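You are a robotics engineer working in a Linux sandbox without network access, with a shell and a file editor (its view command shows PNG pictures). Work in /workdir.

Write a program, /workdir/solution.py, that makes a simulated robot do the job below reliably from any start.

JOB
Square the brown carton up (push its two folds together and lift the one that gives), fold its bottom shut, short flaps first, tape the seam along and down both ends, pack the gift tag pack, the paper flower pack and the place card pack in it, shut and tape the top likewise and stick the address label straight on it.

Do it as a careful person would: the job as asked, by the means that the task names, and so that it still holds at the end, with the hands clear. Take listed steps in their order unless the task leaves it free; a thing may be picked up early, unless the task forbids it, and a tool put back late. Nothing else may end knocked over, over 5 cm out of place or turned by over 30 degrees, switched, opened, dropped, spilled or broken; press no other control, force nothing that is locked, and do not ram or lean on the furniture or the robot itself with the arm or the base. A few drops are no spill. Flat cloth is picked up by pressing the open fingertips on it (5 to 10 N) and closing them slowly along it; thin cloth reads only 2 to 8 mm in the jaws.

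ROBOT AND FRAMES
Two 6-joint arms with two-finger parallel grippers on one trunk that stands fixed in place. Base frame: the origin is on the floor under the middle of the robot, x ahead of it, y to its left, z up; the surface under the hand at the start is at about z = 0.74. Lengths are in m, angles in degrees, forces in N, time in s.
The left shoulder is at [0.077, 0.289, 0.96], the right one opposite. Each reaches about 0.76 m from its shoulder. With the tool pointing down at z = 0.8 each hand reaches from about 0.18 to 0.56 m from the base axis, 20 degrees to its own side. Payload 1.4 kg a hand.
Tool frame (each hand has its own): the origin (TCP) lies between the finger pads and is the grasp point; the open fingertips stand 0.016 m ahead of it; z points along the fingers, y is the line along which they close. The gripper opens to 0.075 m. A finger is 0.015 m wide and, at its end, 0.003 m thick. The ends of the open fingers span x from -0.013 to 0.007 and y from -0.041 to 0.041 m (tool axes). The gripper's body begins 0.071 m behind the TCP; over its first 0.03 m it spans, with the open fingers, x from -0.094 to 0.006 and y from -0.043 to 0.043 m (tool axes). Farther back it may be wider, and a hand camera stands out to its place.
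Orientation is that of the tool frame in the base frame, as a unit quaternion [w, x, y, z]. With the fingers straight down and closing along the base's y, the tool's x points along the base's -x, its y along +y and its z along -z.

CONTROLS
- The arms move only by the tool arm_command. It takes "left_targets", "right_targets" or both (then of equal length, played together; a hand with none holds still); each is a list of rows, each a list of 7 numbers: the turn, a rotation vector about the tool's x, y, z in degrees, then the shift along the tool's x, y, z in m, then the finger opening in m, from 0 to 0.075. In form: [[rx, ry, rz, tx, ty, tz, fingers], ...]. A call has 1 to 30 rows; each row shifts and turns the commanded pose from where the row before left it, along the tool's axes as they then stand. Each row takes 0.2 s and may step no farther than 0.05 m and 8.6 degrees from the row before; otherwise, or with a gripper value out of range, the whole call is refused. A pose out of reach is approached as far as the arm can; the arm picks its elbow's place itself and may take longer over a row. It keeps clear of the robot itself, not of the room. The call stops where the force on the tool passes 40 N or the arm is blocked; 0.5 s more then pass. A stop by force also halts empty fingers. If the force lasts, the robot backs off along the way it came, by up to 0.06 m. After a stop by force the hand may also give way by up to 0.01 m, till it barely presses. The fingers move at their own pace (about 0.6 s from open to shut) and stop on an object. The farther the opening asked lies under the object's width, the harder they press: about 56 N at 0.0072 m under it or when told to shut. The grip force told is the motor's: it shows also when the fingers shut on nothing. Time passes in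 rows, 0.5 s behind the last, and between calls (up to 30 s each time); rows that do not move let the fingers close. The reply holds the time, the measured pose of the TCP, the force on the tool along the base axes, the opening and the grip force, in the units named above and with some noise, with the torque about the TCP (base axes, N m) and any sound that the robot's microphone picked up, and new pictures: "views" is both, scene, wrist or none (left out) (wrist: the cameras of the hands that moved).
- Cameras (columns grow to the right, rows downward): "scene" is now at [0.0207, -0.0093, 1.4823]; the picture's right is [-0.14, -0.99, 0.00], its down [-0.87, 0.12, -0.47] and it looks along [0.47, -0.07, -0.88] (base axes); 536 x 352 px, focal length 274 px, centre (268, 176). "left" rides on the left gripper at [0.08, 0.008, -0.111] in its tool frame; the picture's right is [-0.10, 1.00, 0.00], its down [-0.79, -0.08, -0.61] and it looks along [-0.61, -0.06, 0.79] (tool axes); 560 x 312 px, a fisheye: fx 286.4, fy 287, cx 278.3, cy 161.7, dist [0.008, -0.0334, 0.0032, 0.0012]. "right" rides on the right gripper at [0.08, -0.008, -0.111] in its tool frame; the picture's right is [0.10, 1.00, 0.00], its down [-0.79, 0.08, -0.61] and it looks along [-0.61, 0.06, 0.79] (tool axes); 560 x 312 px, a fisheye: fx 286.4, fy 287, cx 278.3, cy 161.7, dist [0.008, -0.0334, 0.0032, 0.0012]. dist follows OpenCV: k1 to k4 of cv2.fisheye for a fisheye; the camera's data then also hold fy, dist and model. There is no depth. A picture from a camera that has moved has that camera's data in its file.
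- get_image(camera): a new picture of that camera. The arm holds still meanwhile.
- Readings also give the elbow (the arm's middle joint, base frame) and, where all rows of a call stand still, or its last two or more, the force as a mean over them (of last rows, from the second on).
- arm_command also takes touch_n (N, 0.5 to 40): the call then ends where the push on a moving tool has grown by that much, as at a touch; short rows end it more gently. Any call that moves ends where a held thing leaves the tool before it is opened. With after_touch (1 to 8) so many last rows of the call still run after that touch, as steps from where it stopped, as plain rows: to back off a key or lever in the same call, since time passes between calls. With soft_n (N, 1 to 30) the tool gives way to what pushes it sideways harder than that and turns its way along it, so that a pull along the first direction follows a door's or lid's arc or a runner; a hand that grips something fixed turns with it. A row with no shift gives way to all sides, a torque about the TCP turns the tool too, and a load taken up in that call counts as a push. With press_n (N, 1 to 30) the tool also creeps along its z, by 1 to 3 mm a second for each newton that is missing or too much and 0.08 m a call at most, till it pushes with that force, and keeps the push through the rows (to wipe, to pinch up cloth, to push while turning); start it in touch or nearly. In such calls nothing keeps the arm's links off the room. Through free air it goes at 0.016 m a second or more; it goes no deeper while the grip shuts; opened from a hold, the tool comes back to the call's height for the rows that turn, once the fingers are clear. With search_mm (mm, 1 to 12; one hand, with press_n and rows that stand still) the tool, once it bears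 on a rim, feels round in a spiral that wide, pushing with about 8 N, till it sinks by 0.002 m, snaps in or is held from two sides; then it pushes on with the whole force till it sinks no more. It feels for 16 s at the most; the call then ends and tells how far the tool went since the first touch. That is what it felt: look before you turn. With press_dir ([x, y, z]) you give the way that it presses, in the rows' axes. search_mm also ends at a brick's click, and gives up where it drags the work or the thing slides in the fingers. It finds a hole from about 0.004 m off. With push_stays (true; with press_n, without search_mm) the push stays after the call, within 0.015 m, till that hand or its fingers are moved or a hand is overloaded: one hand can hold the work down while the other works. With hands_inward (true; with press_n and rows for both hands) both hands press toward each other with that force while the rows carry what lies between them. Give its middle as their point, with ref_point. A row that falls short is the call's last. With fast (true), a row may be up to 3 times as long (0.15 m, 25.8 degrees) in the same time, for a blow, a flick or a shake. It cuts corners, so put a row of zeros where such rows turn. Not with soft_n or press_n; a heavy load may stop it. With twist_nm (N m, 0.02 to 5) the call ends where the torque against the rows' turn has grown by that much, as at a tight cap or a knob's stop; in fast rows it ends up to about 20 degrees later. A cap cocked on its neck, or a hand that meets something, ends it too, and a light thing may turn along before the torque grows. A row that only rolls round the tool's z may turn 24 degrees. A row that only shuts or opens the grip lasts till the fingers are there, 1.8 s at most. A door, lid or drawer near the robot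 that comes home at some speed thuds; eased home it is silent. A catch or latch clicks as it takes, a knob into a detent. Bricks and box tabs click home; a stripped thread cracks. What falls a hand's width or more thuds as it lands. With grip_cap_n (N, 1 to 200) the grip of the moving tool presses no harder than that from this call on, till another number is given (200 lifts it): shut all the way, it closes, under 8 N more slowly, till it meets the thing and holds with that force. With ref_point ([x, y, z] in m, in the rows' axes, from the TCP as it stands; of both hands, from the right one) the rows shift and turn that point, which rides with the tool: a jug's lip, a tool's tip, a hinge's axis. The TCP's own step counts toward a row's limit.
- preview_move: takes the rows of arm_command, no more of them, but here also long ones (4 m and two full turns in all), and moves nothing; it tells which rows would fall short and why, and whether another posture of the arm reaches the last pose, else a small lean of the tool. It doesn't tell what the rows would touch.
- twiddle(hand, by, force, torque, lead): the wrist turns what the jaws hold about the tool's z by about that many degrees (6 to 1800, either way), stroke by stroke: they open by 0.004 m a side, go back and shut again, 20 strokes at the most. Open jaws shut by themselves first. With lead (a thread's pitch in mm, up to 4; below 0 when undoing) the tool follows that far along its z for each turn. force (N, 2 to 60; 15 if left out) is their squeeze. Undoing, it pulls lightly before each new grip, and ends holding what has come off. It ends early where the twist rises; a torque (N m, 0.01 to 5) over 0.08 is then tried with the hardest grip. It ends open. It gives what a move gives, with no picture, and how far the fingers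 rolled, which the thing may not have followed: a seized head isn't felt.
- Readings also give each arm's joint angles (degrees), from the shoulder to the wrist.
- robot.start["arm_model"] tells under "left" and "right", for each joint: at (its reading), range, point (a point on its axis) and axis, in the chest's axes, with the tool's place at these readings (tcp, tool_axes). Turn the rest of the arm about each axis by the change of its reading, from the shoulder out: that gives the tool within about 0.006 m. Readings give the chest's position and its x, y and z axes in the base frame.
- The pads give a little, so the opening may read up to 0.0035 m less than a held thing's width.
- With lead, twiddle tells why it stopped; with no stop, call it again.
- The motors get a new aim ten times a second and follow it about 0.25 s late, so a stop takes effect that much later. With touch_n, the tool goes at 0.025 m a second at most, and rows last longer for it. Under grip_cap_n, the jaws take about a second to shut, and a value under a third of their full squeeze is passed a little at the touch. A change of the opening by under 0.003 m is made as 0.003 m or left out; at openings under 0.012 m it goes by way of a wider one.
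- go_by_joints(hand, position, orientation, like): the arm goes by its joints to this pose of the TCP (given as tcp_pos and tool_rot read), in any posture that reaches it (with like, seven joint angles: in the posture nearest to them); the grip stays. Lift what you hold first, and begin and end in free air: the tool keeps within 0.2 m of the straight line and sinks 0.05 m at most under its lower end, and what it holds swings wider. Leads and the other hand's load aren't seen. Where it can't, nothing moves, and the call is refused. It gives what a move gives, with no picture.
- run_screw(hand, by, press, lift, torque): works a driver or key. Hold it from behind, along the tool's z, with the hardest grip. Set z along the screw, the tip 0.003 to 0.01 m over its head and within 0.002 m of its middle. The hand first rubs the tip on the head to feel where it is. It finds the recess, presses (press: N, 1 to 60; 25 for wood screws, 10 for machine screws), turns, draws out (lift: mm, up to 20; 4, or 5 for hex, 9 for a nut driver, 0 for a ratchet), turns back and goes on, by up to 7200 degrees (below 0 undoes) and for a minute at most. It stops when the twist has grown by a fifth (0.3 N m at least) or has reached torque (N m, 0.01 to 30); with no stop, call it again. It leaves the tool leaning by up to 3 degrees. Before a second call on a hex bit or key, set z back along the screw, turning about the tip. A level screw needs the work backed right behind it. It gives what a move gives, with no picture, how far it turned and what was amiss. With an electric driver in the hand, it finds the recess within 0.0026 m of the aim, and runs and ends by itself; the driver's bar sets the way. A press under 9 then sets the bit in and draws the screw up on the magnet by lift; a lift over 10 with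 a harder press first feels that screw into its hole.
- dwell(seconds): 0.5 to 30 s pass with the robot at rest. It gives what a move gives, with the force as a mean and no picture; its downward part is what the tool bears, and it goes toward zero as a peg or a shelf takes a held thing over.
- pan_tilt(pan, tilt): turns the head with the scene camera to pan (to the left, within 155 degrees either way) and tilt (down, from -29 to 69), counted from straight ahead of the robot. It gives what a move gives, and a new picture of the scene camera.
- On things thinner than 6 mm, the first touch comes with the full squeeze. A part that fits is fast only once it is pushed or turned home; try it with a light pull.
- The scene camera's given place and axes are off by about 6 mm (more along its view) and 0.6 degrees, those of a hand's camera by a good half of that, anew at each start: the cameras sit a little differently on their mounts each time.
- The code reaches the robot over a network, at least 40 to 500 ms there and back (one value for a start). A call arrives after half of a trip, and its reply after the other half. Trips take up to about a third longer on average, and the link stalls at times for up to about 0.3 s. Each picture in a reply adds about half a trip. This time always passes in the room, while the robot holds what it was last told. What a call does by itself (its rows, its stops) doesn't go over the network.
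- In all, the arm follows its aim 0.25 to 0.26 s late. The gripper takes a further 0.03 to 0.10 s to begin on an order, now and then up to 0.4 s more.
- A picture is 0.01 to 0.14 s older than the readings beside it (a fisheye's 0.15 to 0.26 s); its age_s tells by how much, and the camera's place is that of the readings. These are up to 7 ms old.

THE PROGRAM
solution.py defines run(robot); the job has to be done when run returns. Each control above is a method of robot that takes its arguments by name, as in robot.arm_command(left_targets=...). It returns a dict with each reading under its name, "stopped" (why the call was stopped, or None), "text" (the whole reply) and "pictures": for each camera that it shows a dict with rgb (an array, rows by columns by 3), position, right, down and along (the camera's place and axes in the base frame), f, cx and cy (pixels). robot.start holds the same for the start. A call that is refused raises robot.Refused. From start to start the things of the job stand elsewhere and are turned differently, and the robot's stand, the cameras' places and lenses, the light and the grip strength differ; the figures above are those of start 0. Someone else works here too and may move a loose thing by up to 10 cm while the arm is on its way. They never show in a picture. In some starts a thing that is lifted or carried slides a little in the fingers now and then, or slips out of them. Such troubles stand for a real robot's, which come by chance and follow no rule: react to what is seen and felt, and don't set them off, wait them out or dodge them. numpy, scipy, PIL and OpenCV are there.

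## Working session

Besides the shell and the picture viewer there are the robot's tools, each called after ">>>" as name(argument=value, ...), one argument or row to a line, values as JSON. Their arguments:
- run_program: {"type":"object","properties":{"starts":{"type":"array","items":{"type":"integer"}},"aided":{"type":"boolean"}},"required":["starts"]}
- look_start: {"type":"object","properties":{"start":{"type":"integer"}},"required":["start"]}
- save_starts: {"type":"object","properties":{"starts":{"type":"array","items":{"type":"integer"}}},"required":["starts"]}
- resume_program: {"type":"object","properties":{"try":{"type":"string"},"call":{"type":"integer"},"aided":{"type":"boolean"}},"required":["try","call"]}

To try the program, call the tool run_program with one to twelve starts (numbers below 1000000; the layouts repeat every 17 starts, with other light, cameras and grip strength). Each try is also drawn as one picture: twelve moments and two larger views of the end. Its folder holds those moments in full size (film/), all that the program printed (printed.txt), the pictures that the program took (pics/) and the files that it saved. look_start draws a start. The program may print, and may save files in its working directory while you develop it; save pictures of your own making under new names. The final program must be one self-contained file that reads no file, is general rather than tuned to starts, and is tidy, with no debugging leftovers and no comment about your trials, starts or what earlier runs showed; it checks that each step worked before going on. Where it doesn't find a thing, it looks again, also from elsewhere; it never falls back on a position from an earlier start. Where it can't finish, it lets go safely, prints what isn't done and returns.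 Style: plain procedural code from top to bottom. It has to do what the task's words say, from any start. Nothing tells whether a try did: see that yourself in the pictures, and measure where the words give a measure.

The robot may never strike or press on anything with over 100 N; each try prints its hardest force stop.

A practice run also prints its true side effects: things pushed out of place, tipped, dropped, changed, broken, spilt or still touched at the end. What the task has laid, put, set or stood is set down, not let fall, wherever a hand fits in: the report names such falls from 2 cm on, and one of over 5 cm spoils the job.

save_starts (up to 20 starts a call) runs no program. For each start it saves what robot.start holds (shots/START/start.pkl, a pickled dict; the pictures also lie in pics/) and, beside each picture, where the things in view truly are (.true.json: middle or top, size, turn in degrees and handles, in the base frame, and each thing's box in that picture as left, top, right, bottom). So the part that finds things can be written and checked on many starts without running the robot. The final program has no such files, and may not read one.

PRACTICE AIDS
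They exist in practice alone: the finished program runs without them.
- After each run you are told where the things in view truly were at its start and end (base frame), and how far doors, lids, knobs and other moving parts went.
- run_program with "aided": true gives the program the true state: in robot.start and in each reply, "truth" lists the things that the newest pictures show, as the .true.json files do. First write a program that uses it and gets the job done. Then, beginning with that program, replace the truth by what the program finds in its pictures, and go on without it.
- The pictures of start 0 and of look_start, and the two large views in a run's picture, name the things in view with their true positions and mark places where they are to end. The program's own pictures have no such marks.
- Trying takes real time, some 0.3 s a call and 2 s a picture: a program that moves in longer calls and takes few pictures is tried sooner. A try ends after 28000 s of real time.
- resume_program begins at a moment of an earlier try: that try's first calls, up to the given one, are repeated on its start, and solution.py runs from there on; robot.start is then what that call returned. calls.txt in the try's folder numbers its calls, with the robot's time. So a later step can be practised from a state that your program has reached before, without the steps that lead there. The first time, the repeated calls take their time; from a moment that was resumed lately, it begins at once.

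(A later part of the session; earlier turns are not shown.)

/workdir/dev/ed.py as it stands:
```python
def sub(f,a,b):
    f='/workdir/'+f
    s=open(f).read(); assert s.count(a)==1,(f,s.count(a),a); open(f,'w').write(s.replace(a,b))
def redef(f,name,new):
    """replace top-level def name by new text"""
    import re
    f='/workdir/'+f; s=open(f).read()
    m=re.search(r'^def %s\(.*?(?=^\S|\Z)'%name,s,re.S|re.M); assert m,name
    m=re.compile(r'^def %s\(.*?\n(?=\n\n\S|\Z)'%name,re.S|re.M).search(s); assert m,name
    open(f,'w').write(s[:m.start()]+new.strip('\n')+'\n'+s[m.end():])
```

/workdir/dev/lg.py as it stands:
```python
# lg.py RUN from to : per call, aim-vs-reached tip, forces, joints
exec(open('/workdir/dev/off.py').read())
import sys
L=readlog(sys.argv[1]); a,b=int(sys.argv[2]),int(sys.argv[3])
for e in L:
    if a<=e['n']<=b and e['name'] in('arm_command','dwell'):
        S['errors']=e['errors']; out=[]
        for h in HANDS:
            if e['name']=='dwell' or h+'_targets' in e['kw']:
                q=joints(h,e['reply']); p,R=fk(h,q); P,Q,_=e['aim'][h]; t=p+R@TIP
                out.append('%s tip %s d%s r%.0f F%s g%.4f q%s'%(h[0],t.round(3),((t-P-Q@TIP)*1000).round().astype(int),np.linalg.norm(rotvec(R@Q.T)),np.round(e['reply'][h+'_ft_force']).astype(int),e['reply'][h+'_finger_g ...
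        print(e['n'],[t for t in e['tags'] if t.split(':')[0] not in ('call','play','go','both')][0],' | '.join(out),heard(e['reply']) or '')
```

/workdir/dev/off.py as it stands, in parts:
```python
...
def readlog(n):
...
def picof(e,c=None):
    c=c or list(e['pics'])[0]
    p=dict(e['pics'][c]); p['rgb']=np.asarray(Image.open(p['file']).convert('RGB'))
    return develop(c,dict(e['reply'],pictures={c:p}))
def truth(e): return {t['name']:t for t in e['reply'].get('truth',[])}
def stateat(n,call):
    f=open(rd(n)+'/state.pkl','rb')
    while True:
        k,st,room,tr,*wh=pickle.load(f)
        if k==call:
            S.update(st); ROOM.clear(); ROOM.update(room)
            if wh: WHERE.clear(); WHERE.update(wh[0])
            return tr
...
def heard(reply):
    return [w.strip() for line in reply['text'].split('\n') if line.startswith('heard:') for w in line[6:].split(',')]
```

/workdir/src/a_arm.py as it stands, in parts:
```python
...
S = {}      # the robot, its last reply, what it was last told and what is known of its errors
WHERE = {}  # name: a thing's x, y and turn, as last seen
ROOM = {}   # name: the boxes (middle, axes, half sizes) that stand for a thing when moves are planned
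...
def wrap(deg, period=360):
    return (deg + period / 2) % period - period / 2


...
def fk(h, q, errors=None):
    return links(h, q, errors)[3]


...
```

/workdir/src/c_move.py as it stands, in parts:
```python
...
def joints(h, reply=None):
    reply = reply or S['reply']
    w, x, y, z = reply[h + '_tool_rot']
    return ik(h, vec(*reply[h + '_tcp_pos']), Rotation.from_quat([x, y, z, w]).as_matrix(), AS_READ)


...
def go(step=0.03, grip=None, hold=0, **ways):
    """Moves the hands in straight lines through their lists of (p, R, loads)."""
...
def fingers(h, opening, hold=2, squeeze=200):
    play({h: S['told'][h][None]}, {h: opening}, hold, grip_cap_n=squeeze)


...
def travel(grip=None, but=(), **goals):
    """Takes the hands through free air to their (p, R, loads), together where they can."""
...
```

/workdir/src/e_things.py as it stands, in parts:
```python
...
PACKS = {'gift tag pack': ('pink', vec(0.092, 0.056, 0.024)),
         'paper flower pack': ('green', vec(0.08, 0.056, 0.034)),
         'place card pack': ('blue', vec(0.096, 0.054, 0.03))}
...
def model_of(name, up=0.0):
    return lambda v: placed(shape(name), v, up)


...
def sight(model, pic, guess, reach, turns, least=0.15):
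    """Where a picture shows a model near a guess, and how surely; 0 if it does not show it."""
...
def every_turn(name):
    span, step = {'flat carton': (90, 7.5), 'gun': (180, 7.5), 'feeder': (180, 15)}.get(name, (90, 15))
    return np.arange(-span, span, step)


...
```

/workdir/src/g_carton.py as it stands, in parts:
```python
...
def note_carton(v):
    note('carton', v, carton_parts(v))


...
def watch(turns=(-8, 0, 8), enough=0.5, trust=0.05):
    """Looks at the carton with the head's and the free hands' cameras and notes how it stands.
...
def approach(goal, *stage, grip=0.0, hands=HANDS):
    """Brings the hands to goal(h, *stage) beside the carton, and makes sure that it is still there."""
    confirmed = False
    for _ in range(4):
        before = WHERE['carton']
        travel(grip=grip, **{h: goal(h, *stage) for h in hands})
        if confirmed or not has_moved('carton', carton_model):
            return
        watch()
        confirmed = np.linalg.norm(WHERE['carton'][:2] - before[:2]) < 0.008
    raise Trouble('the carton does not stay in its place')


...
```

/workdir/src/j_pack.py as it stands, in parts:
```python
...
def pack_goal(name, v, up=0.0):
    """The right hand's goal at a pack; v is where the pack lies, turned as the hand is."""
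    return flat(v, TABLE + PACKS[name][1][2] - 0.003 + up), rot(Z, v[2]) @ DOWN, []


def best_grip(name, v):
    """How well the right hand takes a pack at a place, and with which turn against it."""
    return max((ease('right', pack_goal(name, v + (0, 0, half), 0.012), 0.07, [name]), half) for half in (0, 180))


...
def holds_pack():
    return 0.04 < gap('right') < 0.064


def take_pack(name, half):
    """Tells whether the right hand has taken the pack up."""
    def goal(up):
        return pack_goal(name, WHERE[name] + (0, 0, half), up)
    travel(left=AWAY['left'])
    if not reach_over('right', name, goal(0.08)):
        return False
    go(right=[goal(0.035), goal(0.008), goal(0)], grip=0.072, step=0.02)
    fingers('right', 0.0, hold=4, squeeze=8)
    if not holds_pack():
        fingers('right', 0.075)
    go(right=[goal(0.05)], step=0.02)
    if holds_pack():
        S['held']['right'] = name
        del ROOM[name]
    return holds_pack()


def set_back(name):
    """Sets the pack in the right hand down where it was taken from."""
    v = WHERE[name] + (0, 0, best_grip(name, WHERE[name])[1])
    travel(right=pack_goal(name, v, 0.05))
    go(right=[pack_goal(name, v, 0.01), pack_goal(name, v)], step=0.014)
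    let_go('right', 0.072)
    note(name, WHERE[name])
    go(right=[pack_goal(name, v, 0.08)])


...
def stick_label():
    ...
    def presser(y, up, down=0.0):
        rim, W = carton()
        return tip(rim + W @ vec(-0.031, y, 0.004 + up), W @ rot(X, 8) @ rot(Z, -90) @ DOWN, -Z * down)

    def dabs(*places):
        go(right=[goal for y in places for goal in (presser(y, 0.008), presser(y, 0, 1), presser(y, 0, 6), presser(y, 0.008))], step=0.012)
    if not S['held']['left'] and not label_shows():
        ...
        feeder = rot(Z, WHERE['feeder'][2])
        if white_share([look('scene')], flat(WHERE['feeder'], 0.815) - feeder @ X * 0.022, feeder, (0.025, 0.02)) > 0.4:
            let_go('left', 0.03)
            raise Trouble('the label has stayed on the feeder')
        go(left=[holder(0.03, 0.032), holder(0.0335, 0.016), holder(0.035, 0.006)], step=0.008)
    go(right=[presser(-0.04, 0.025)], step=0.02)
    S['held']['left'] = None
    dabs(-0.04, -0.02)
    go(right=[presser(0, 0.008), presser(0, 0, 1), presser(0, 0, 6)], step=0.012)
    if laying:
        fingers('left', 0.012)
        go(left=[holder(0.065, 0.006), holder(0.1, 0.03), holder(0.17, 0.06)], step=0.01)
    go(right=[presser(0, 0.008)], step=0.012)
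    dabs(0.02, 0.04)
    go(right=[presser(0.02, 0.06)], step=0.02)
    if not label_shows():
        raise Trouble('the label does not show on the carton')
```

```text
truly, at the start (base frame, m): gift tag pack middle [0.339, 0.075, 0.752], turned -80.0 degrees; brown carton inside top [0.38, -0.151, 0.818], turned -101.0 degrees; paper flower pack middle [0.324, 0.237, 0.757], turned -119.0 degrees; place card pack middle [0.435, 0.138, 0.755], turned -91.0 degrees; address label middle [0.515, 0.15, 0.815], turned -78.0 degrees; brown carton left bottom flap middle [0.347, -0.109, 0.748], turned to 0.0 degrees (shut 90.0, open 0.0); brown carton front bottom flap middle [0.337, -0.143, 0.742], turned to 0.0 degrees (shut 90.0, open 0.0); brown carton left wall middle [0.426, -0.124, 0.748], turned to 2.0 degrees (shut 90.0, open 0.0); brown carton back bottom flap middle [0.309, -0.29, 0.751], turned to 0.0 degrees (shut 90.0, open 0.0); brown carton back wall middle [0.391, -0.306, 0.751], turned to 178.0 degrees (shut 90.0, open 0.0); brown carton left top flap middle [0.504, -0.139, 0.748], turned to 0.0 degrees (shut 90.0, open 0.0); brown carton front top flap middle [0.501, -0.174, 0.742], turned to 0.0 degrees (shut 90.0, open 0.0); label feeder middle [0.548, 0.157, 0.777], turned -78.0 degrees; brown carton back top flap middle [0.473, -0.322, 0.751], turned to 0.0 degrees (shut 90.0, open 0.0)
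truly, at the end (base frame, m): brown carton middle [0.508, -0.155, 0.787], turned -85.0 degrees; brown carton inside top [0.432, -0.162, 0.748], turned -85.0 degrees; address label middle [0.399, -0.163, 0.835], turned -176.0 degrees; brown carton right wall middle [0.441, -0.276, 0.787], turned to 87.4 degrees (shut 90.0, open 0.0); brown carton right top flap middle [0.436, -0.239, 0.829], turned to 90.0 degrees (shut 90.0, open 0.0)
truly, parts that move: brown carton left bottom flap turns from 90 (shut) to 0 (open) degrees: 0 at the start, 0 to 151 on the way, 89.8 at the end; brown carton front bottom flap turns from 90 (shut) to 0 (open) degrees: 0 at the start, -20.1 to 90.3 on the way, 90.2 at the end; brown carton left wall turns from 90 (shut) to 0 (open) degrees: 2 at the start, 2 to 135 on the way, 87.4 at the end; brown carton back bottom flap turns from 90 (shut) to 0 (open) degrees: 0 at the start, -31.9 to 90.3 on the way, 90 at the end; brown carton back wall turns from 90 (shut) to 0 (open) degrees: 178 at the start, 45 to 178 on the way, 92.6 at the end; brown carton left top flap turns from 90 (shut) to 0 (open) degrees: 0 at the start, -46.2 to 153.2 on the way, 91.5 at the end; brown carton front top flap turns from 90 (shut) to 0 (open) degrees: 0 at the start, -21.9 to 90.3 on the way, 90.3 at the end; brown carton back top flap turns from 90 (shut) to 0 (open) degrees: 0 at the start, -28.5 to 90.3 on the way, 90.2 at the end
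#41 find #41 find #53 layi #73 easi #87 squa  [ 1 -3] 2 sh2 [ 42 -20  -5]
#100 stan  [ 3 -3] -0 sh-2 [ 42 -16  -1]
depth 0.052 height 0.001 #128 fold 
#158 tapi #198 turn #228 tapi #247 tipp  [1 2] 0 sh-3 [ 42 -21  -2]
#260 stan  [ 2 -1] 0 sh-3 [ 42 -21   0]
#276 spre set -2 seen [39. -2.] -90 (0.84, np.float64(0.51)) [38, -3, 19] 89.0 0 #289 pack 
set -0 seen [-29.  -9.] -90 (0.96, np.float64(0.71)) [-28, -8, 24] 89.0 0 #312 pack 
set 1 seen [-18.  -1.] 2 (0.65, np.float64(0.65)) [-17, 0, 54] -179.0 3 #335 pack 
#339 look depth 0.052 height 0.001 #359 fold 
#389 tapi #407 turn #437 tapi label 0.00 label 0.95 #466 stic #466  [-32.   6.   2.] -176.0 0 [0.835, 0.836] carton -85.0 []
#478 putt #482 taki The job is done.
```

```bash
cd /workdir; cp -r src bak/src102; ls -l --time-style=full-iso runs/102_*/printed.txt runs/102_*/log.pkl | awk '{print $7,$9}' | cut -c1-8,19-; python3 dev/lg.py 102_start123 428 461 | cut -c1-230; sed -n 436,446p runs/102_start123/calls.txt | cut -c1-200
```

```text
21:43:43 runs/102_start120/log.pkl
21:43:43 runs/102_start120/printed.txt
21:41:06 runs/102_start122/log.pkl
21:41:06 runs/102_start122/printed.txt
23:49:08 runs/102_start123/log.pkl
23:49:08 runs/102_start123/printed.txt
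21:42:21 runs/102_start125/log.pkl
21:42:21 runs/102_start125/printed.txt
21:43:19 runs/102_start127/log.pkl
21:43:19 runs/102_start127/printed.txt
21:42:29 runs/102_start128/log.pkl
21:42:29 runs/102_start128/printed.txt
21:43:39 runs/102_start129/log.pkl
21:43:39 runs/102_start129/printed.txt
21:34:12 runs/102_start131/log.pkl
21:34:12 runs/102_start131/printed.txt
21:45:03 runs/102_start132/log.pkl
21:45:03 runs/102_start132/printed.txt
21:47:19 runs/102_start134/log.pkl
21:47:19 runs/102_start134/printed.txt
21:39:16 runs/102_start135/log.pkl
21:39:16 runs/102_start135/printed.txt
21:54:06 runs/102_start149/log.pkl
21:54:06 runs/102_start149/printed.txt
429 travel:424 l tip [ 0.392 -0.144  0.916] d[ -73 -271   11] r82 F[ 2 -1  0] g0.0002 q[ 30 118 -35] 
431 stick_label:1976 l tip [ 0.389 -0.139  0.847] d[-1  0  4] r0 F[1 0 2] g0.0002 q[ 41 121 -48] 
432 stick_label:1977 r tip [ 0.392 -0.214  0.865] d[1 0 3] r0 F[2 0 0] g0.0358 q[ 17 109  52] 
433 dabs:1965 r tip [ 0.392 -0.195  0.845] d[ 1 -1  0] r0 F[-2 -1 -2] g0.0358 q[ 19 112  47] 
434 stick_label:1980 r tip [ 0.39  -0.178  0.835] d[-1 -4 -2] r1 F[-1  0  1] g0.0358 q[ 20 112  45] 
435 fingers:392 l tip [ 0.389 -0.139  0.847] d[-1  0  4] r0 F[-2  0  0] g0.0122 q[ 41 121 -49] 
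436 stick_label:1983 l tip [ 0.386 -0.003  0.897] d[-2  1  0] r4 F[ 2 -1 -1] g0.0122 q[ 20 143 -44] 
437 stick_label:1984 r tip [ 0.391 -0.174  0.845] d[0 0 0] r0 F[ 0  0 -1] g0.0358 q[ 19 111  46] 
438 dabs:1965 r tip [ 0.391 -0.135  0.845] d[ 1 -1  0] r0 F[-1  1 -2] g0.0358 q[ 21 109  46] 
439 stick_label:1986 r tip [ 0.39  -0.155  0.897] d[ 0 -1  0] r0 F[ 0  0 -2] g0.0358 q[ 15 104  58] 
440 clear_hands:2017 r tip [ 0.34  -0.279  0.936] d[ -51 -125   39] r125 F[-1  0 -1] g0.0748 q[ -1 112  58] 
441 fingers:392 l tip [ 0.349 -0.046  0.946] d[-39 -42  49] r114 F[ 0  1 -2] g0.0750 q[20 87 41] 
442 fingers:392 r tip [ 0.34  -0.279  0.937] d[ -50 -125   40] r125 F[ 0 -1  0] g0.0748 q[ -1 112  58] 
445 clear_hands:2017 r tip [ 0.19  -0.525  0.976] d[-150 -246   39] r93 F[ 1 -1  0] g0.0748 q[ 5 96 76] 
446 fingers:392 l tip [0.348 0.459 0.966] d[ -2 506  20] r87 F[1 1 0] g0.0750 q[ 9 93 65] 
447 fingers:392 r tip [ 0.19  -0.525  0.976] d[-150 -246   39] r93 F[ 0 -2  1] g0.0748 q[ 5 96 76] 
450 travel:424 l tip [0.149 0.54  0.985] d[-198   81   20] r45 F[1 3 1] g0.0750 q[ 3 96 79] | r tip [ 0.15  -0.541  0.985] d[-40 -16   9] r13 F[0 0 0] g0.0748 q[ 5 93 79] 
451 clear_hands:2017 r tip [ 0.339 -0.347  0.945] d[189 193 -39] r114 F[0 0 0] g0.0748 q[ -3 112  60] 
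452 fingers:392 l tip [0.423 0.085 0.946] d[ 273 -455  -38] r111 F[1 0 0] g0.0750 q[18 89 46] 
453 fingers:392 r tip [ 0.339 -0.347  0.945] d[189 193 -39] r114 F[0 1 0] g0.0748 q[ -3 112  60] 
456 clear_hands:2017 r tip [ 0.194 -0.521  0.977] d[-145 -174   33] r93 F[ 0 -1  0] g0.0748 q[ 4 96 76] 
457 fingers:392 l tip [0.243 0.526 0.974] d[-180  441   28] r91 F[1 1 0] g0.0750 q[ 7 94 72] 
458 fingers:392 r tip [ 0.194 -0.521  0.977] d[-145 -174   33] r93 F[1 0 0] g0.0748 q[ 4 96 76] 
461 travel:424 l tip [0.151 0.539 0.983] d[-92  13   9] r20 F[-1 -3 -1] g0.0750 q[ 3 96 78] | r tip [ 0.152 -0.54   0.985] d[-42 -19   8] r20 F[-1  2 -1] g0.0748 q[ 6 93 79] 
436 950.9 s arm_command
437 951.9 s arm_command
438 954.7 s arm_command
439 956.1 s arm_command
440 962.9 s arm_command
441 964.3 s arm_command
442 965.7 s arm_command
443 966.7 s go_by_joints
444 967.7 s go_by_joints
445 973.7 s arm_command
446 975.0 s arm_command
```

```bash
cd /workdir; python3 dev/lg.py 102_start131 300 334 | cut -c1-230; python3 - <<'E'
exec(open('/workdir/dev/off.py').read())
L=readlog('102_start131')
for e in L:
    if 300<=e['n']<=336:
        t=truth(e).get('place card pack')
        stateat('102_start131',e['n'])
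        print(e['n'], t and (t['centre'],t['yaw'],t['tilt']), WHERE.get('place card pack'), e['reply']['stopped'] and e['reply']['stopped'][:60])
print(WHERE)
E
```

```text
301 travel:424 r tip [ 0.151 -0.539  0.984] d[-277 -289   53] r24 F[ 1 -3  1] g0.0663 q[ 4 93 73] 
302 travel:424 l tip [0.503 0.039 0.845] d[ 353 -501 -139] r170 F[ 3 -2  1] g0.0750 q[50 62 57] 
303 fingers:392 l tip [0.502 0.039 0.845] d[0 2 0] r0 F[0 0 0] g0.0750 q[50 62 56] 
305 fingers:392 l tip [0.503 0.038 0.844] d[ 0  2 -1] r0 F[-1  0  0] g0.0195 q[50 62 56] 
306 drag:440 l tip [0.498 0.039 0.783] d[1 1 1] r0 F[ 1 -1  2] g0.0195 q[53 71 45] 
307 drag:441 l tip [0.495 0.039 0.769] d[-2  0 -1] r1 F[-1  1 10] g0.0192 q[54 72 43] 
308 drag:442 l tip [0.444 0.013 0.769] d[ 0  3 -1] r1 F[ 6  1 12] g0.0192 q[50 80 40] 
309 drag:443 l tip [0.445 0.012 0.82 ] d[1 2 0] r0 F[ 0  0 -2] g0.0195 q[45 76 48] 
310 travel:424 l tip [0.15  0.54  0.984] d[-294  530  164] r170 F[1 3 2] g0.0195 q[ 4 95 78] 
311 travel:424 l tip [0.15  0.54  0.984] d[0 0 0] r0 F[1 2 1] g0.0195 q[ 4 95 78] 
312 travel:424 r tip [0.447 0.013 0.83 ] d[ 297  553 -154] r118 F[5 5 0] g0.0750 q[62 38 69] 
313 fingers:392 r tip [0.445 0.011 0.828] d[ 1  1 -3] r0 F[3 4 0] g0.0750 q[62 39 69] 
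315 take_pack:1826 r tip [0.455 0.021 0.751] d[ 0 -1  0] r1 F[ 6  5 -1] g0.0719 q[71 38 61] 
316 fingers:392 r tip [0.456 0.021 0.751] d[ 1 -1  0] r0 F[5 5 2] g0.0536 q[71 38 60] 
317 take_pack:1830 r tip [0.471 0.032 0.785] d[ 15  11 -16] r4 F[ 4  4 -2] g0.0536 q[70 32 63] 
320 clear_hands:2017 r tip [0.471 0.032 0.785] d[0 0 0] r0 F[1 2 0] g0.0536 q[70 32 63] 
321 fingers:392 l tip [0.149 0.54  0.984] d[0 0 0] r0 F[ 0 -1 -1] g0.0195 q[ 4 95 78] 
322 fingers:392 r tip [0.471 0.032 0.785] d[0 0 0] r0 F[2 2 0] g0.0524 q[70 33 63] 
323 clear_hands:2027 r tip [0.465 0.027 0.781] d[ -3  -3 -84] r2 F[ 6  7 -2] g0.0524 q[70 34 63] 
326 clear_hands:2017 r tip [0.466 0.028 0.781] d[0 1 0] r0 F[-4 -3 -1] g0.0524 q[69 35 63] 
327 fingers:392 l tip [0.149 0.54  0.984] d[0 0 0] r0 F[0 1 0] g0.0195 q[ 4 95 78] 
328 fingers:392 r tip [0.466 0.028 0.781] d[1 1 0] r0 F[-3 -3 -1] g0.0524 q[69 35 63] 
329 clear_hands:2027 r tip [0.47  0.031 0.797] d[  6   4 -64] r1 F[ 4  4 -3] g0.0524 q[68 33 64] 
332 clear_hands:2017 r tip [0.471 0.032 0.797] d[1 1 0] r0 F[-4 -3 -1] g0.0524 q[68 34 63] 
333 fingers:392 l tip [0.149 0.54  0.984] d[0 0 0] r0 F[1 0 0] g0.0195 q[ 4 95 78] 
334 fingers:392 r tip [0.471 0.032 0.797] d[1 1 0] r1 F[-3 -3 -1] g0.0524 q[68 34 63] 
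300 ([0.498, 0.031, 0.755], 55.0, 0) [ 0.5025  0.0366 48.6214] None
301 ([0.498, 0.031, 0.755], 55.0, 0) [ 0.5025  0.0366 48.6214] None
302 ([0.498, 0.031, 0.755], 55.0, 0) [ 0.5025  0.0366 48.6214] None
303 ([0.498, 0.031, 0.755], 55.0, 0) [ 0.5025  0.0366 48.6214] None
304 ([0.498, 0.031, 0.755], 55.0, 0) [ 0.4974  0.0385 55.5503] None
305 ([0.498, 0.031, 0.755], 55.0, 0) [ 0.4974  0.0385 55.5503] None
306 ([0.498, 0.031, 0.755], 55.0, 0) [ 0.4974  0.0385 55.5503] None
307 ([0.498, 0.031, 0.755], 55.0, 0) [ 0.4974  0.0385 55.5503] None
308 ([0.448, 0.006, 0.755], 55.0, 0) [ 0.4974  0.0385 55.5503] None
309 ([0.447, 0.005, 0.755], 55.0, 0) [ 0.4441  0.01   48.6214] None
310 ([0.447, 0.005, 0.755], 55.0, 0) [ 0.4441  0.01   48.6214] None
311 ([0.447, 0.005, 0.755], 55.0, 0) [ 0.4441  0.01   48.6214] None
312 ([0.447, 0.005, 0.755], 55.0, 0) [ 0.4441  0.01   48.6214] None
313 ([0.447, 0.005, 0.755], 55.0, 0) [ 0.4441  0.01   48.6214] None
314 ([0.447, 0.005, 0.755], 55.0, 0) [ 0.4552  0.0218 55.0253] None
315 ([0.447, 0.005, 0.755], 55.0, 0) [ 0.4552  0.0218 55.0253] None
316 ([0.45, 0.004, 0.755], 55.0, 0) [ 0.4552  0.0218 55.0253] None
317 ([0.457, 0.01, 0.786], 55.0, 4) [ 0.4552  0.0218 55.0253] stopped in row 5 (right hand): the force on the tool passed 
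318 ([0.458, 0.011, 0.787], 55.0, 4) [ 0.4552  0.0218 55.0253] None
319 ([0.458, 0.011, 0.787], 55.0, 4) [ 0.4552  0.0218 55.0253] None
320 ([0.458, 0.011, 0.787], 55.0, 4) [ 0.4552  0.0218 55.0253] None
321 ([0.458, 0.01, 0.787], 55.0, 4) [ 0.4552  0.0218 55.0253] None
322 ([0.458, 0.01, 0.787], 55.0, 4) [ 0.4552  0.0218 55.0253] None
323 ([0.457, 0.01, 0.787], 55.0, 4) [ 0.4552  0.0218 55.0253] stopped in row 2 (right hand): the force on the tool passed 
324 ([0.455, 0.008, 0.783], 55.0, 3) [ 0.4552  0.0218 55.0253] None
325 ([0.455, 0.009, 0.784], 55.0, 3) [ 0.4552  0.0218 55.0253] None
326 ([0.455, 0.009, 0.784], 55.0, 3) [ 0.4552  0.0218 55.0253] None
327 ([0.455, 0.009, 0.784], 55.0, 3) [ 0.4552  0.0218 55.0253] None
328 ([0.455, 0.009, 0.784], 55.0, 3) [ 0.4552  0.0218 55.0253] None
329 ([0.458, 0.01, 0.799], 55.0, 4) [ 0.4552  0.0218 55.0253] stopped in row 4 (right hand): the force on the tool passed 
330 ([0.459, 0.011, 0.797], 55.0, 4) [ 0.4552  0.0218 55.0253] None
331 ([0.46, 0.012, 0.799], 55.0, 5) [ 0.4552  0.0218 55.0253] None
332 ([0.46, 0.012, 0.799], 55.0, 5) [ 0.4552  0.0218 55.0253] None
333 ([0.46, 0.012, 0.799], 55.0, 5) [ 0.4552  0.0218 55.0253] None
334 ([0.46, 0.012, 0.799], 55.0, 5) [ 0.4552  0.0218 55.0253] None
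335 ([0.467, 0.018, 0.874], 55.0, 12) [ 0.4552  0.0218 55.0253] None
336 ([0.469, 0.02, 0.872], 56.0, 12) [ 0.4552  0.0218 55.0253] None
{'flat carton': array([ 0.4458, -0.2964,  9.3669]), 'gun': array([ 0.4501, -0.5335, 36.3109]), 'feeder': array([ 0.6534,  0.0771, 31.7562]), 'place card pack': array([ 0.4552,  0.0218, 55.0253]), 'carton': array([  0.4243,  -0.2495,   1.3291,   0.587 ,  -9.1465, -11.7092, -24.5716, -23.5918])}
```

```bash
cd /workdir; python3 - <<'E'
exec(open('/workdir/dev/off.py').read())
L=readlog('102_start123')
for e in L:
    if 422<=e['n']:
        T=truth(e); c=T.get('brown carton'); l=T.get('address label')
        print(e['n'], e['name'][:6], '%.0f'%e['reply']['t'], c and (c['centre'],c['yaw']), l and (l['centre'],l['yaw'],l['tilt'],l['size']), heard(e['reply']), len(e['kw'].get('left_targets',e['kw'].get('right_targets',[]))))
E
sed -n 425,470p runs/102_start123/calls.txt | tr '\n' ';'; ls -l --time-style=full-iso runs/102_start123/pics | tail -4;  ls -l --time-style=full-iso runs/102_start123/ 
```

```text
422 arm_co 918 ([0.503, -0.168, 0.787], -89.0) ([0.563, 0.113, 0.815], -97.0, 0, [0.064, 0.1, 0.0]) [] 4
423 arm_co 920 ([0.503, -0.168, 0.787], -89.0) ([0.563, 0.113, 0.815], -97.0, 0, [0.064, 0.1, 0.0]) [] 5
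424 arm_co 921 ([0.503, -0.168, 0.787], -89.0) ([0.569, 0.113, 0.823], -97.0, 0, [0.064, 0.1, 0.0]) [] 3
425 arm_co 924 ([0.503, -0.168, 0.787], -89.0) ([0.513, 0.12, 0.838], -98.0, 27, [0.064, 0.1, 0.0]) [] 8
426 arm_co 925 ([0.503, -0.168, 0.787], -89.0) ([0.497, 0.123, 0.879], -98.0, 39, [0.064, 0.1, 0.0]) [] 3
427 arm_co 930 ([0.503, -0.168, 0.787], -89.0) ([0.496, 0.122, 0.879], -98.0, 40, [0.064, 0.1, 0.0]) [] 20
428 get_im 930 ([0.503, -0.168, 0.787], -89.0) ([0.496, 0.122, 0.879], -98.0, 40, [0.064, 0.1, 0.0]) [] 0
429 arm_co 935 ([0.503, -0.168, 0.787], -89.0) ([0.398, -0.178, 0.896], -179.0, 31, [0.064, 0.1, 0.0]) [] 12
430 get_im 935 ([0.503, -0.168, 0.787], -89.0) ([0.398, -0.178, 0.896], -179.0, 30, [0.064, 0.1, 0.0]) [] 0
431 arm_co 939 ([0.503, -0.168, 0.787], -89.0) ([0.395, -0.18, 0.843], -179.0, 5, [0.064, 0.1, 0.0]) [] 11
432 arm_co 940 ([0.503, -0.168, 0.787], -89.0) ([0.395, -0.18, 0.843], -179.0, 5, [0.064, 0.1, 0.0]) [] 4
433 arm_co 943 ([0.503, -0.168, 0.787], -89.0) ([0.395, -0.18, 0.843], -179.0, 5, [0.064, 0.1, 0.0]) [] 10
434 arm_co 945 ([0.502, -0.168, 0.787], -89.0) ([0.395, -0.179, 0.843], -179.0, 7, [0.064, 0.1, 0.0]) [] 4
435 arm_co 947 ([0.503, -0.168, 0.787], -89.0) ([0.394, -0.178, 0.84], -179.0, 0, [0.064, 0.1, 0.0]) [] 3
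436 arm_co 951 ([0.475, -0.084, 0.787], -121.0) ([0.379, -0.033, 0.835], 148.0, 0, [0.064, 0.1, 0.0]) [] 16
437 arm_co 952 ([0.475, -0.084, 0.787], -121.0) ([0.379, -0.033, 0.835], 148.0, 0, [0.064, 0.1, 0.0]) [] 1
438 arm_co 955 ([0.475, -0.084, 0.787], -121.0) ([0.379, -0.033, 0.835], 148.0, 0, [0.064, 0.1, 0.0]) [] 10
439 arm_co 956 ([0.475, -0.084, 0.787], -121.0) ([0.379, -0.033, 0.835], 148.0, 0, [0.064, 0.1, 0.0]) [] 3
440 arm_co 963 ([0.475, -0.084, 0.787], -121.0) ([0.379, -0.033, 0.835], 148.0, 0, [0.064, 0.1, 0.0]) [] 8
441 arm_co 964 ([0.475, -0.084, 0.787], -121.0) ([0.379, -0.033, 0.835], 148.0, 0, [0.064, 0.1, 0.0]) [] 3
442 arm_co 966 ([0.475, -0.084, 0.787], -121.0) ([0.379, -0.033, 0.835], 148.0, 0, [0.064, 0.1, 0.0]) [] 3
443 go_by_ 967 ([0.475, -0.084, 0.787], -121.0) ([0.379, -0.033, 0.835], 148.0, 0, [0.064, 0.1, 0.0]) [] 0
444 go_by_ 968 ([0.475, -0.084, 0.787], -121.0) ([0.379, -0.033, 0.835], 148.0, 0, [0.064, 0.1, 0.0]) [] 0
445 arm_co 974 ([0.475, -0.084, 0.787], -121.0) ([0.379, -0.033, 0.835], 148.0, 0, [0.064, 0.1, 0.0]) [] 8
446 arm_co 975 ([0.475, -0.084, 0.787], -121.0) ([0.379, -0.033, 0.835], 148.0, 0, [0.064, 0.1, 0.0]) [] 3
447 arm_co 976 ([0.475, -0.084, 0.787], -121.0) ([0.379, -0.033, 0.835], 148.0, 0, [0.064, 0.1, 0.0]) [] 3
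448 go_by_ 978 ([0.475, -0.084, 0.787], -121.0) ([0.379, -0.033, 0.835], 148.0, 0, [0.064, 0.1, 0.0]) [] 0
449 go_by_ 978 ([0.475, -0.084, 0.787], -121.0) ([0.379, -0.033, 0.835], 148.0, 0, [0.064, 0.1, 0.0]) [] 0
450 arm_co 980 ([0.475, -0.084, 0.787], -121.0) ([0.379, -0.033, 0.835], 148.0, 0, [0.064, 0.1, 0.0]) [] 6
451 arm_co 987 ([0.475, -0.084, 0.787], -121.0) ([0.379, -0.033, 0.835], 148.0, 0, [0.064, 0.1, 0.0]) [] 8
452 arm_co 988 ([0.475, -0.084, 0.787], -121.0) ([0.379, -0.033, 0.835], 148.0, 0, [0.064, 0.1, 0.0]) [] 3
453 arm_co 990 ([0.475, -0.084, 0.787], -121.0) ([0.379, -0.033, 0.835], 148.0, 0, [0.064, 0.1, 0.0]) [] 3
454 go_by_ 991 ([0.475, -0.084, 0.787], -121.0) ([0.379, -0.033, 0.835], 148.0, 0, [0.064, 0.1, 0.0]) [] 0
455 go_by_ 992 ([0.475, -0.084, 0.787], -121.0) ([0.379, -0.033, 0.835], 148.0, 0, [0.064, 0.1, 0.0]) [] 0
456 arm_co 998 ([0.475, -0.084, 0.787], -121.0) ([0.379, -0.033, 0.835], 148.0, 0, [0.064, 0.1, 0.0]) [] 8
457 arm_co 999 ([0.475, -0.084, 0.787], -121.0) ([0.379, -0.033, 0.835], 148.0, 0, [0.064, 0.1, 0.0]) [] 3
458 arm_co 1001 ([0.475, -0.084, 0.787], -121.0) ([0.379, -0.033, 0.835], 148.0, 0, [0.064, 0.1, 0.0]) [] 3
459 go_by_ 1002 ([0.475, -0.084, 0.787], -121.0) ([0.379, -0.033, 0.835], 148.0, 0, [0.064, 0.1, 0.0]) [] 0
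460 go_by_ 1003 ([0.475, -0.084, 0.787], -121.0) ([0.379, -0.033, 0.835], 148.0, 0, [0.064, 0.1, 0.0]) [] 0
461 arm_co 1004 ([0.475, -0.084, 0.787], -121.0) ([0.379, -0.033, 0.835], 148.0, 0, [0.064, 0.1, 0.0]) [] 3
425 923.8 s arm_command;426 925.1 s arm_command;427 930.0 s arm_command;428 930.2 s get_image;429 935.4 s arm_command;430 935.7 s get_image;431 938.8 s arm_command;432 940.4 s arm_command;433 943.2 s arm_command;434 944.8 s arm_command;435 946.8 s arm_command;436 950.9 s arm_command;437 951.9 s arm_command;438 954.7 s arm_command;439 956.1 s arm_command;440 962.9 s arm_command;441 964.3 s arm_command;442 965.7 s arm_command;443 966.7 s go_by_joints;444 967.7 s go_by_joints;445 973.7 s arm_command;446 975.0 s arm_command;447 976.5 s arm_command;448 977.5 s go_by_joints;449 978.5 s go_by_joints;450 980.5 s arm_command;451 986.9 s arm_command;452 988.3 s arm_command;453 989.7 s arm_command;454 990.7 s go_by_joints;455 992.0 s go_by_joints;456 997.9 s arm_command;457 999.3 s arm_command;458 1000.7 s arm_command;459 1001.7 s go_by_joints;460 1002.7 s go_by_joints;461 1004.3 s arm_command;-rw-r--r-- 1 agent agent    200 1970-01-01 00:00:00.000000000 +0000 463_scene.json
-rw-r--r-- 1 agent agent 275535 1970-01-01 00:00:00.000000000 +0000 463_scene.png
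-rw-r--r-- 1 agent agent    200 1970-01-01 00:00:00.000000000 +0000 465_scene.json
-rw-r--r-- 1 agent agent 279134 1970-01-01 00:00:00.000000000 +0000 465_scene.png
total 8620
-rw-r--r-- 1 agent agent   10639 1970-01-01 00:00:00.000000000 +0000 calls.txt
drwxr-xr-x 2 agent agent    4096 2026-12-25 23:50:02.684068350 +0000 film
-rw-r--r-- 1 agent agent 1352379 1970-01-01 00:00:00.000000000 +0000 film.png
-rw-r--r-- 1 agent agent 2643739 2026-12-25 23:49:08.108066048 +0000 log.pkl
drwxr-xr-x 2 agent agent   12288 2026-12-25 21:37:45.283733564 +0000 pics
-rw-r--r-- 1 agent agent    1536 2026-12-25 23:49:08.108066048 +0000 printed.txt
-rw-r--r-- 1 agent agent  102930 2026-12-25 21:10:21.449410252 +0000 solution.py
-rw-r--r-- 1 agent agent 4674543 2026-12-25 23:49:08.108066048 +0000 state.pkl
```

View /workdir/runs/102_start123/film.png

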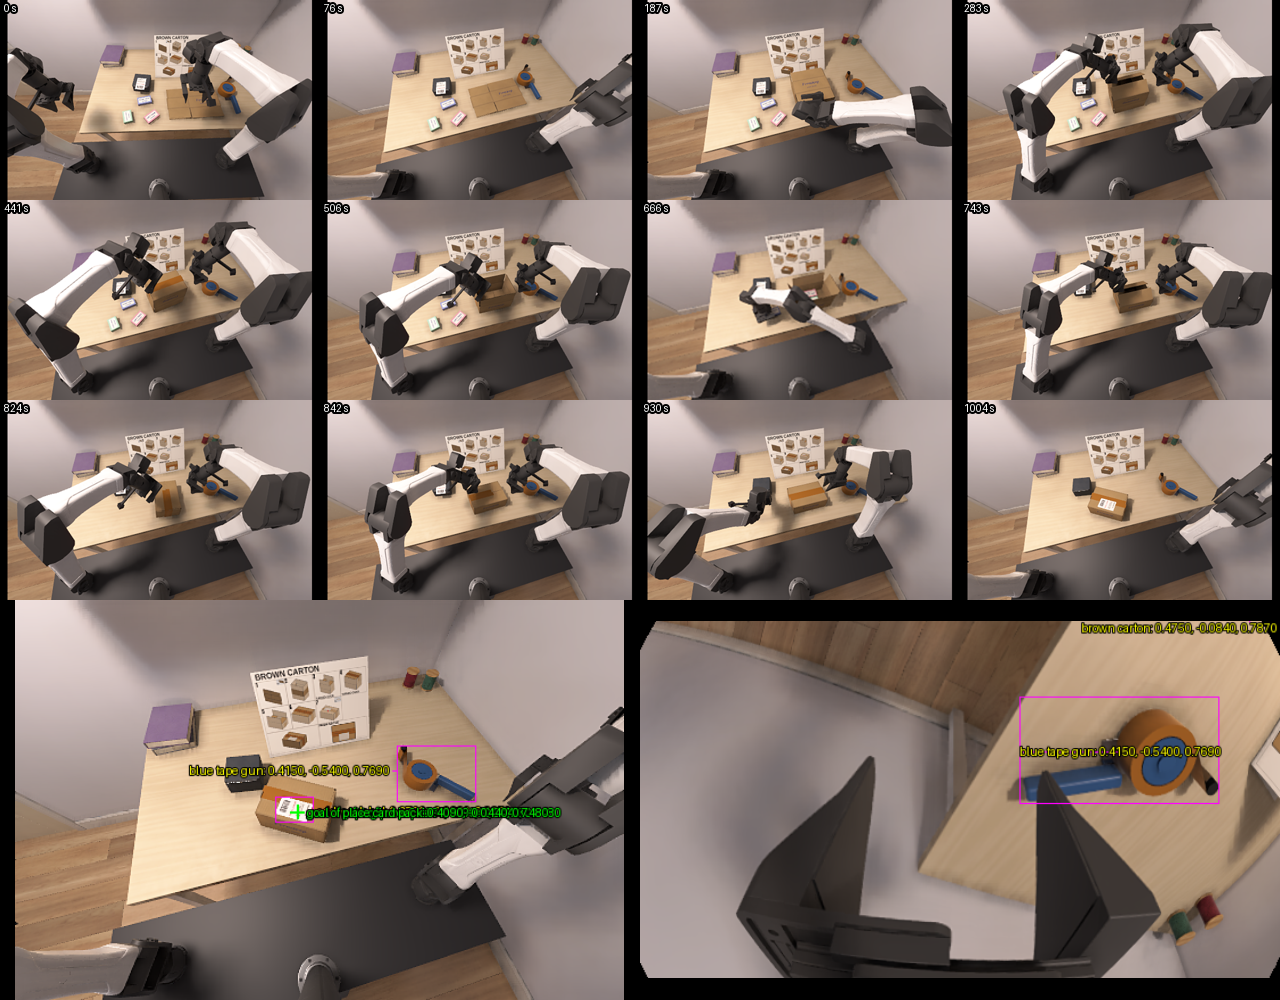

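```bash
cd /workdir; sed -n 1,101p src/b_plan.py | grep -A12 "def ease"; grep -h -o "has_moved True ('carton'[^)]*)" runs/{09,10}*/printed.txt | sort | uniq -c | sort -k5 | tr -d "has_movedTrucrtn'" | tr '\n' ' '; cat > /tmp/l2.py <<'E'
exec(open('/workdir/dev/off.py').read())
import sys
for r in sys.argv[1:]:
    L=readlog(r); out=[]; js=[]
    for i,e in enumerate(L):
        tg=[t.split(':')[0] for t in e['tags']]
        if 'stick_label' in tg[:4] and 'fingers' in tg[:3]:
            p=L[i-1]; T=truth(p).get('address label')
            out.append('F%.0f z%.3f tilt%d'%(p['reply']['right_ft_force'][2],T['centre'][2],T['tilt']))
        if 'take_pack' in tg[:4] and 'fingers' in tg[:3] and e['kw'].get('grip_cap_n')==8:
            js.append('%.0f/%.0f'%(joints('right',e['reply'])[2],joints('right',L[i+1]['reply'])[2]))
    print(r,out,js)
E
python3 /tmp/l2.py $(cd runs; ls -d 100_* 102_*)
```

```text
def ease(h, goal, opening, but=()):
    """How well a hand gets to a goal: the least of its joints' leeway (degrees) and its room (mm)."""
    q = ik(h, *goal[:2])
    return leeway(q) if leeway(q) < 0 else min(leeway(q), 1000 * room_gap(h, q, opening, but) + 6)


def strides(h, way, shift, angle):
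    """The steps between the joint angles of a way, as multiples of the shift or the angle that is allowed."""
    p, R = fk(h, way, AS_READ)
    turns = rotvec(np.swapaxes(R[:-1], 1, 2) @ R[1:])
    return np.maximum(np.linalg.norm(np.diff(p, axis=0), axis=1) / shift, np.linalg.norm(turns, axis=1) / angle)


      1   (, 0.22, 0.31)       1   (, 0.22, 0.33)       1   (, 0.22, 0.34)       1   (, 0.23, 0.34)       1   (, 0.26, 0.3)       1   (, 0.26, 0.32)       1   (, 0.26, 0.35)       1   (, 0.26, 0.37)       1   (, 0.27, 0.32)       1   (, 0.27, 0.36)       1   (, 0.28, 0.39)       1   (, 0.29, 0.37)       1   (, 0.3, 0.37)       1   (, 0.32, 0.4) 100_start102 ['F2 z0.841 tilt1'] ['64/61', '40/32', '43/35']
100_start103 ['F10 z0.841 tilt0'] ['47/43', '42/33', '52/45']
100_start105 ['F5 z0.841 tilt0'] ['82/78', '67/63', '53/47']
100_start106 ['F3 z0.841 tilt0'] ['82/79', '47/40', '50/44']
100_start108 ['F3 z0.843 tilt7'] ['100/100', '69/65', '42/36', '38/32']
100_start110 ['F5 z0.841 tilt0'] ['92/90', '108/104', '62/57', '61/57']
100_start111 ['F11 z0.843 tilt7'] ['71/68', '40/35', '48/43']
100_start112 ['F4 z0.843 tilt7'] ['99/96', '82/79', '55/50']
100_start114 ['F10 z0.841 tilt0'] ['75/76', '92/89', '42/33', '43/36']
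100_start115 [] []
100_start116 ['F-0 z0.841 tilt1'] ['98/98', '74/71', '59/55', '43/37']
100_start117 ['F8 z0.841 tilt0'] ['77/74', '68/64', '50/44']
102_start120 ['F5 z0.841 tilt0'] ['49/43', '47/40', '46/39']
102_start122 ['F3 z0.841 tilt1'] ['81/78', '47/39', '46/40']
102_start123 ['F1 z0.843 tilt7'] ['82/79', '51/44', '45/38']
102_start125 ['F0 z0.842 tilt4'] ['101/99', '39/34', '47/41']
102_start127 ['F4 z0.841 tilt2'] ['94/91', '91/88', '62/58']
102_start128 ['F7 z0.843 tilt7'] ['71/67', '38/34', '47/40']
102_start129 ['F6 z0.842 tilt4'] ['103/101', '51/46', '47/41']
102_start131 [] ['77/74', '37/32', '38/32']
102_start132 ['F4 z0.841 tilt1'] ['43/37', '44/36', '52/47']
102_start134 ['F11 z0.841 tilt0'] ['84/80', '69/69', '68/68', '63/61', '76/72', '44/37']
102_start135 ['F4 z0.843 tilt8'] ['55/52', '51/46', '53/47']
102_start149 ['F1 z0.841 tilt1'] ['48/41', '53/48', '52/48']
```

```bash
cd /workdir; python3 - <<'E'
exec(open('dev/ed.py').read())
sub('src/j_pack.py','''def best_grip(name, v):''','''def lifted(name, v):
    """The right hand's goal with a pack above its place; it is drawn toward the robot, so that the arm does not stretch."""
    return pack_goal(name, v - X * 0.015, 0.05)


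def best_grip(name, v):''')
sub('src/j_pack.py','''    if not holds_pack():
        fingers('right', 0.075)
    go(right=[goal(0.05)], step=0.02)
    if holds_pack():
        S['held']['right'] = name
        del ROOM[name]
    return holds_pack()
''','''    if not holds_pack():
        fingers('right', 0.075)
        go(right=[goal(0.035)], step=0.02)
        return False
    S['held']['right'] = name
    del ROOM[name]
    go(right=[lifted(name, WHERE[name] + (0, 0, half))], step=0.02)
    return True
''')
sub('src/j_pack.py','''    travel(right=pack_goal(name, v, 0.05))
''','''    travel(right=lifted(name, v))
''')
sub('src/j_pack.py','''    go(right=[pack_goal(name, v, 0.08)])
''','''    go(right=[pack_goal(name, v, 0.025), lifted(name, v)])
''')
sub('src/j_pack.py',"presser(y, 0, 1), presser(y, 0, 6), presser(y, 0.008))]","presser(y, 0, 1), presser(y, 0, 9), presser(y, 0.008))]")
sub('src/j_pack.py',"presser(0, 0, 1), presser(0, 0, 6)]","presser(0, 0, 1), presser(0, 0, 6), presser(0, 0, 11)]")
sub('src/g_carton.py','''            return
        watch()
        confirmed''','''            return
        note_carton(before)
        watch()
        confirmed''')
E
cat > /tmp/r1.py <<'E'
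exec(open('/workdir/dev/off.py').read())
import sys
for r in sys.argv[1:]:
    L=readlog(r); out=[]
    for i,e in enumerate(L):
        tg=[t.split(':')[0] for t in e['tags']]
        if e['pics'] and 'reach_over' in tg[:5] and 'look_from' in tg[:4] and ('take_pack' in tg or 'slide' in tg):
            stateat(r,e['n']-1); pic=picof(e)
            h=list(e['pics'])[0]; p=fk(h,joints(h,e['reply']))[0]
            name=[n for n in PACKS if n in WHERE][0]
            t=truth(e).get(name)
            if not t: continue
            res=[]
            for turns in (np.arange(-36,37,12),every_turn(name)):
                v,sure=sight(model_of(name),pic,WHERE[name],0.11,turns)
                res.append('%d/%d/%.1f'%(1000*np.linalg.norm(v[:2]-t['centre'][:2]),wrap(v[2]-t['yaw'],180),sure))
            out.append(name[1]+h[0]+' '+(res[0] if res[0]==res[1] else '>'.join(res)))
    print(r[4:],' | '.join(out),flush=True)
E
(timeout 100 python3 /tmp/r1.py 102_start134 102_start127 102_start122 102_start131 102_start132 102_start125 > /tmp/o1 2>&1 &); timeout 100 python3 /tmp/r1.py 100_start117 102_start120 102_start123 102_start128 102_start129 102_start135; sleep 3; cat /tmp/o1
```

```text
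start117 il 2/0/1.6 | ir 6/0/1.5 | al 2/0/1.7 | ar 8/0/1.5>7/-1/1.5 | ll 1/0/1.2 | ll 2/0/1.5 | lr 7/0/1.5
start120 il 3/0/1.1 | ir 7/0/1.5 | al 4/0/1.6 | ar 6/0/1.6 | ll 5/0/1.5 | lr 6/0/1.6
start123 ir 2/0/1.7 | al 5/0/1.9 | ar 3/0/1.6 | ll 4/0/1.5 | lr 4/0/1.5
start128 ir 4/0/1.1 | al 1/0/1.4 | ar 7/0/1.5>7/0/1.4 | ll 0/0/1.2 | lr 7/0/1.4
start129 il 1/0/1.4 | ir 2/0/1.5 | ar 0/0/1.5 | ll 4/0/1.4>4/0/1.3 | lr 2/0/1.5
start135 ir 1/1/1.7 | al 4/0/1.6 | ar 0/0/1.5 | ll 2/0/1.8 | lr 1/1/1.6
start134 il 1/0/1.4 | ir 2/1/1.3 | al 15/-89/0.9>2/0/1.6 | al 14/-88/0.9>2/1/1.8 | ar 18/-89/0.7>4/0/1.4 | ar 19/89/0.9>3/0/1.3 | ar 21/-88/0.9>4/0/1.4 | ar 20/-89/0.9>3/0/1.6 | ar 20/-88/0.9>3/0/1.4 | al 1/0/1.6 | ar 4/1/1.6 | ll 1/0/1.7>28/-89/1.7 | ll 2/0/1.3 | lr 4/1/1.4
start127 il 5/0/1.3 | ir 2/0/1.5 | al 5/0/1.8 | ar 2/0/1.6 | lr 1/0/1.5
start122 ir 0/0/1.7 | al 1/0/1.7 | ar 1/0/1.6 | ll 4/0/1.3 | lr 1/0/1.6
start131 ir 10/0/1.6 | al 7/0/1.8 | ar 16/0/1.5 | ll 7/0/1.5>6/0/1.5 | lr 18/0/1.5>18/0/1.4 | lr 434/73/0.0>434/19/0.0
start132 il 3/0/1.6 | ir 4/0/1.7 | al 1/0/1.7 | ar 6/0/1.6 | ll 2/4/1.0 | lr 3/0/1.5
start125 il 3/0/1.7 | ir 4/0/1.7 | al 2/0/1.8 | ar 7/0/1.5 | ll 4/0/1.5 | lr 4/0/1.5
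```

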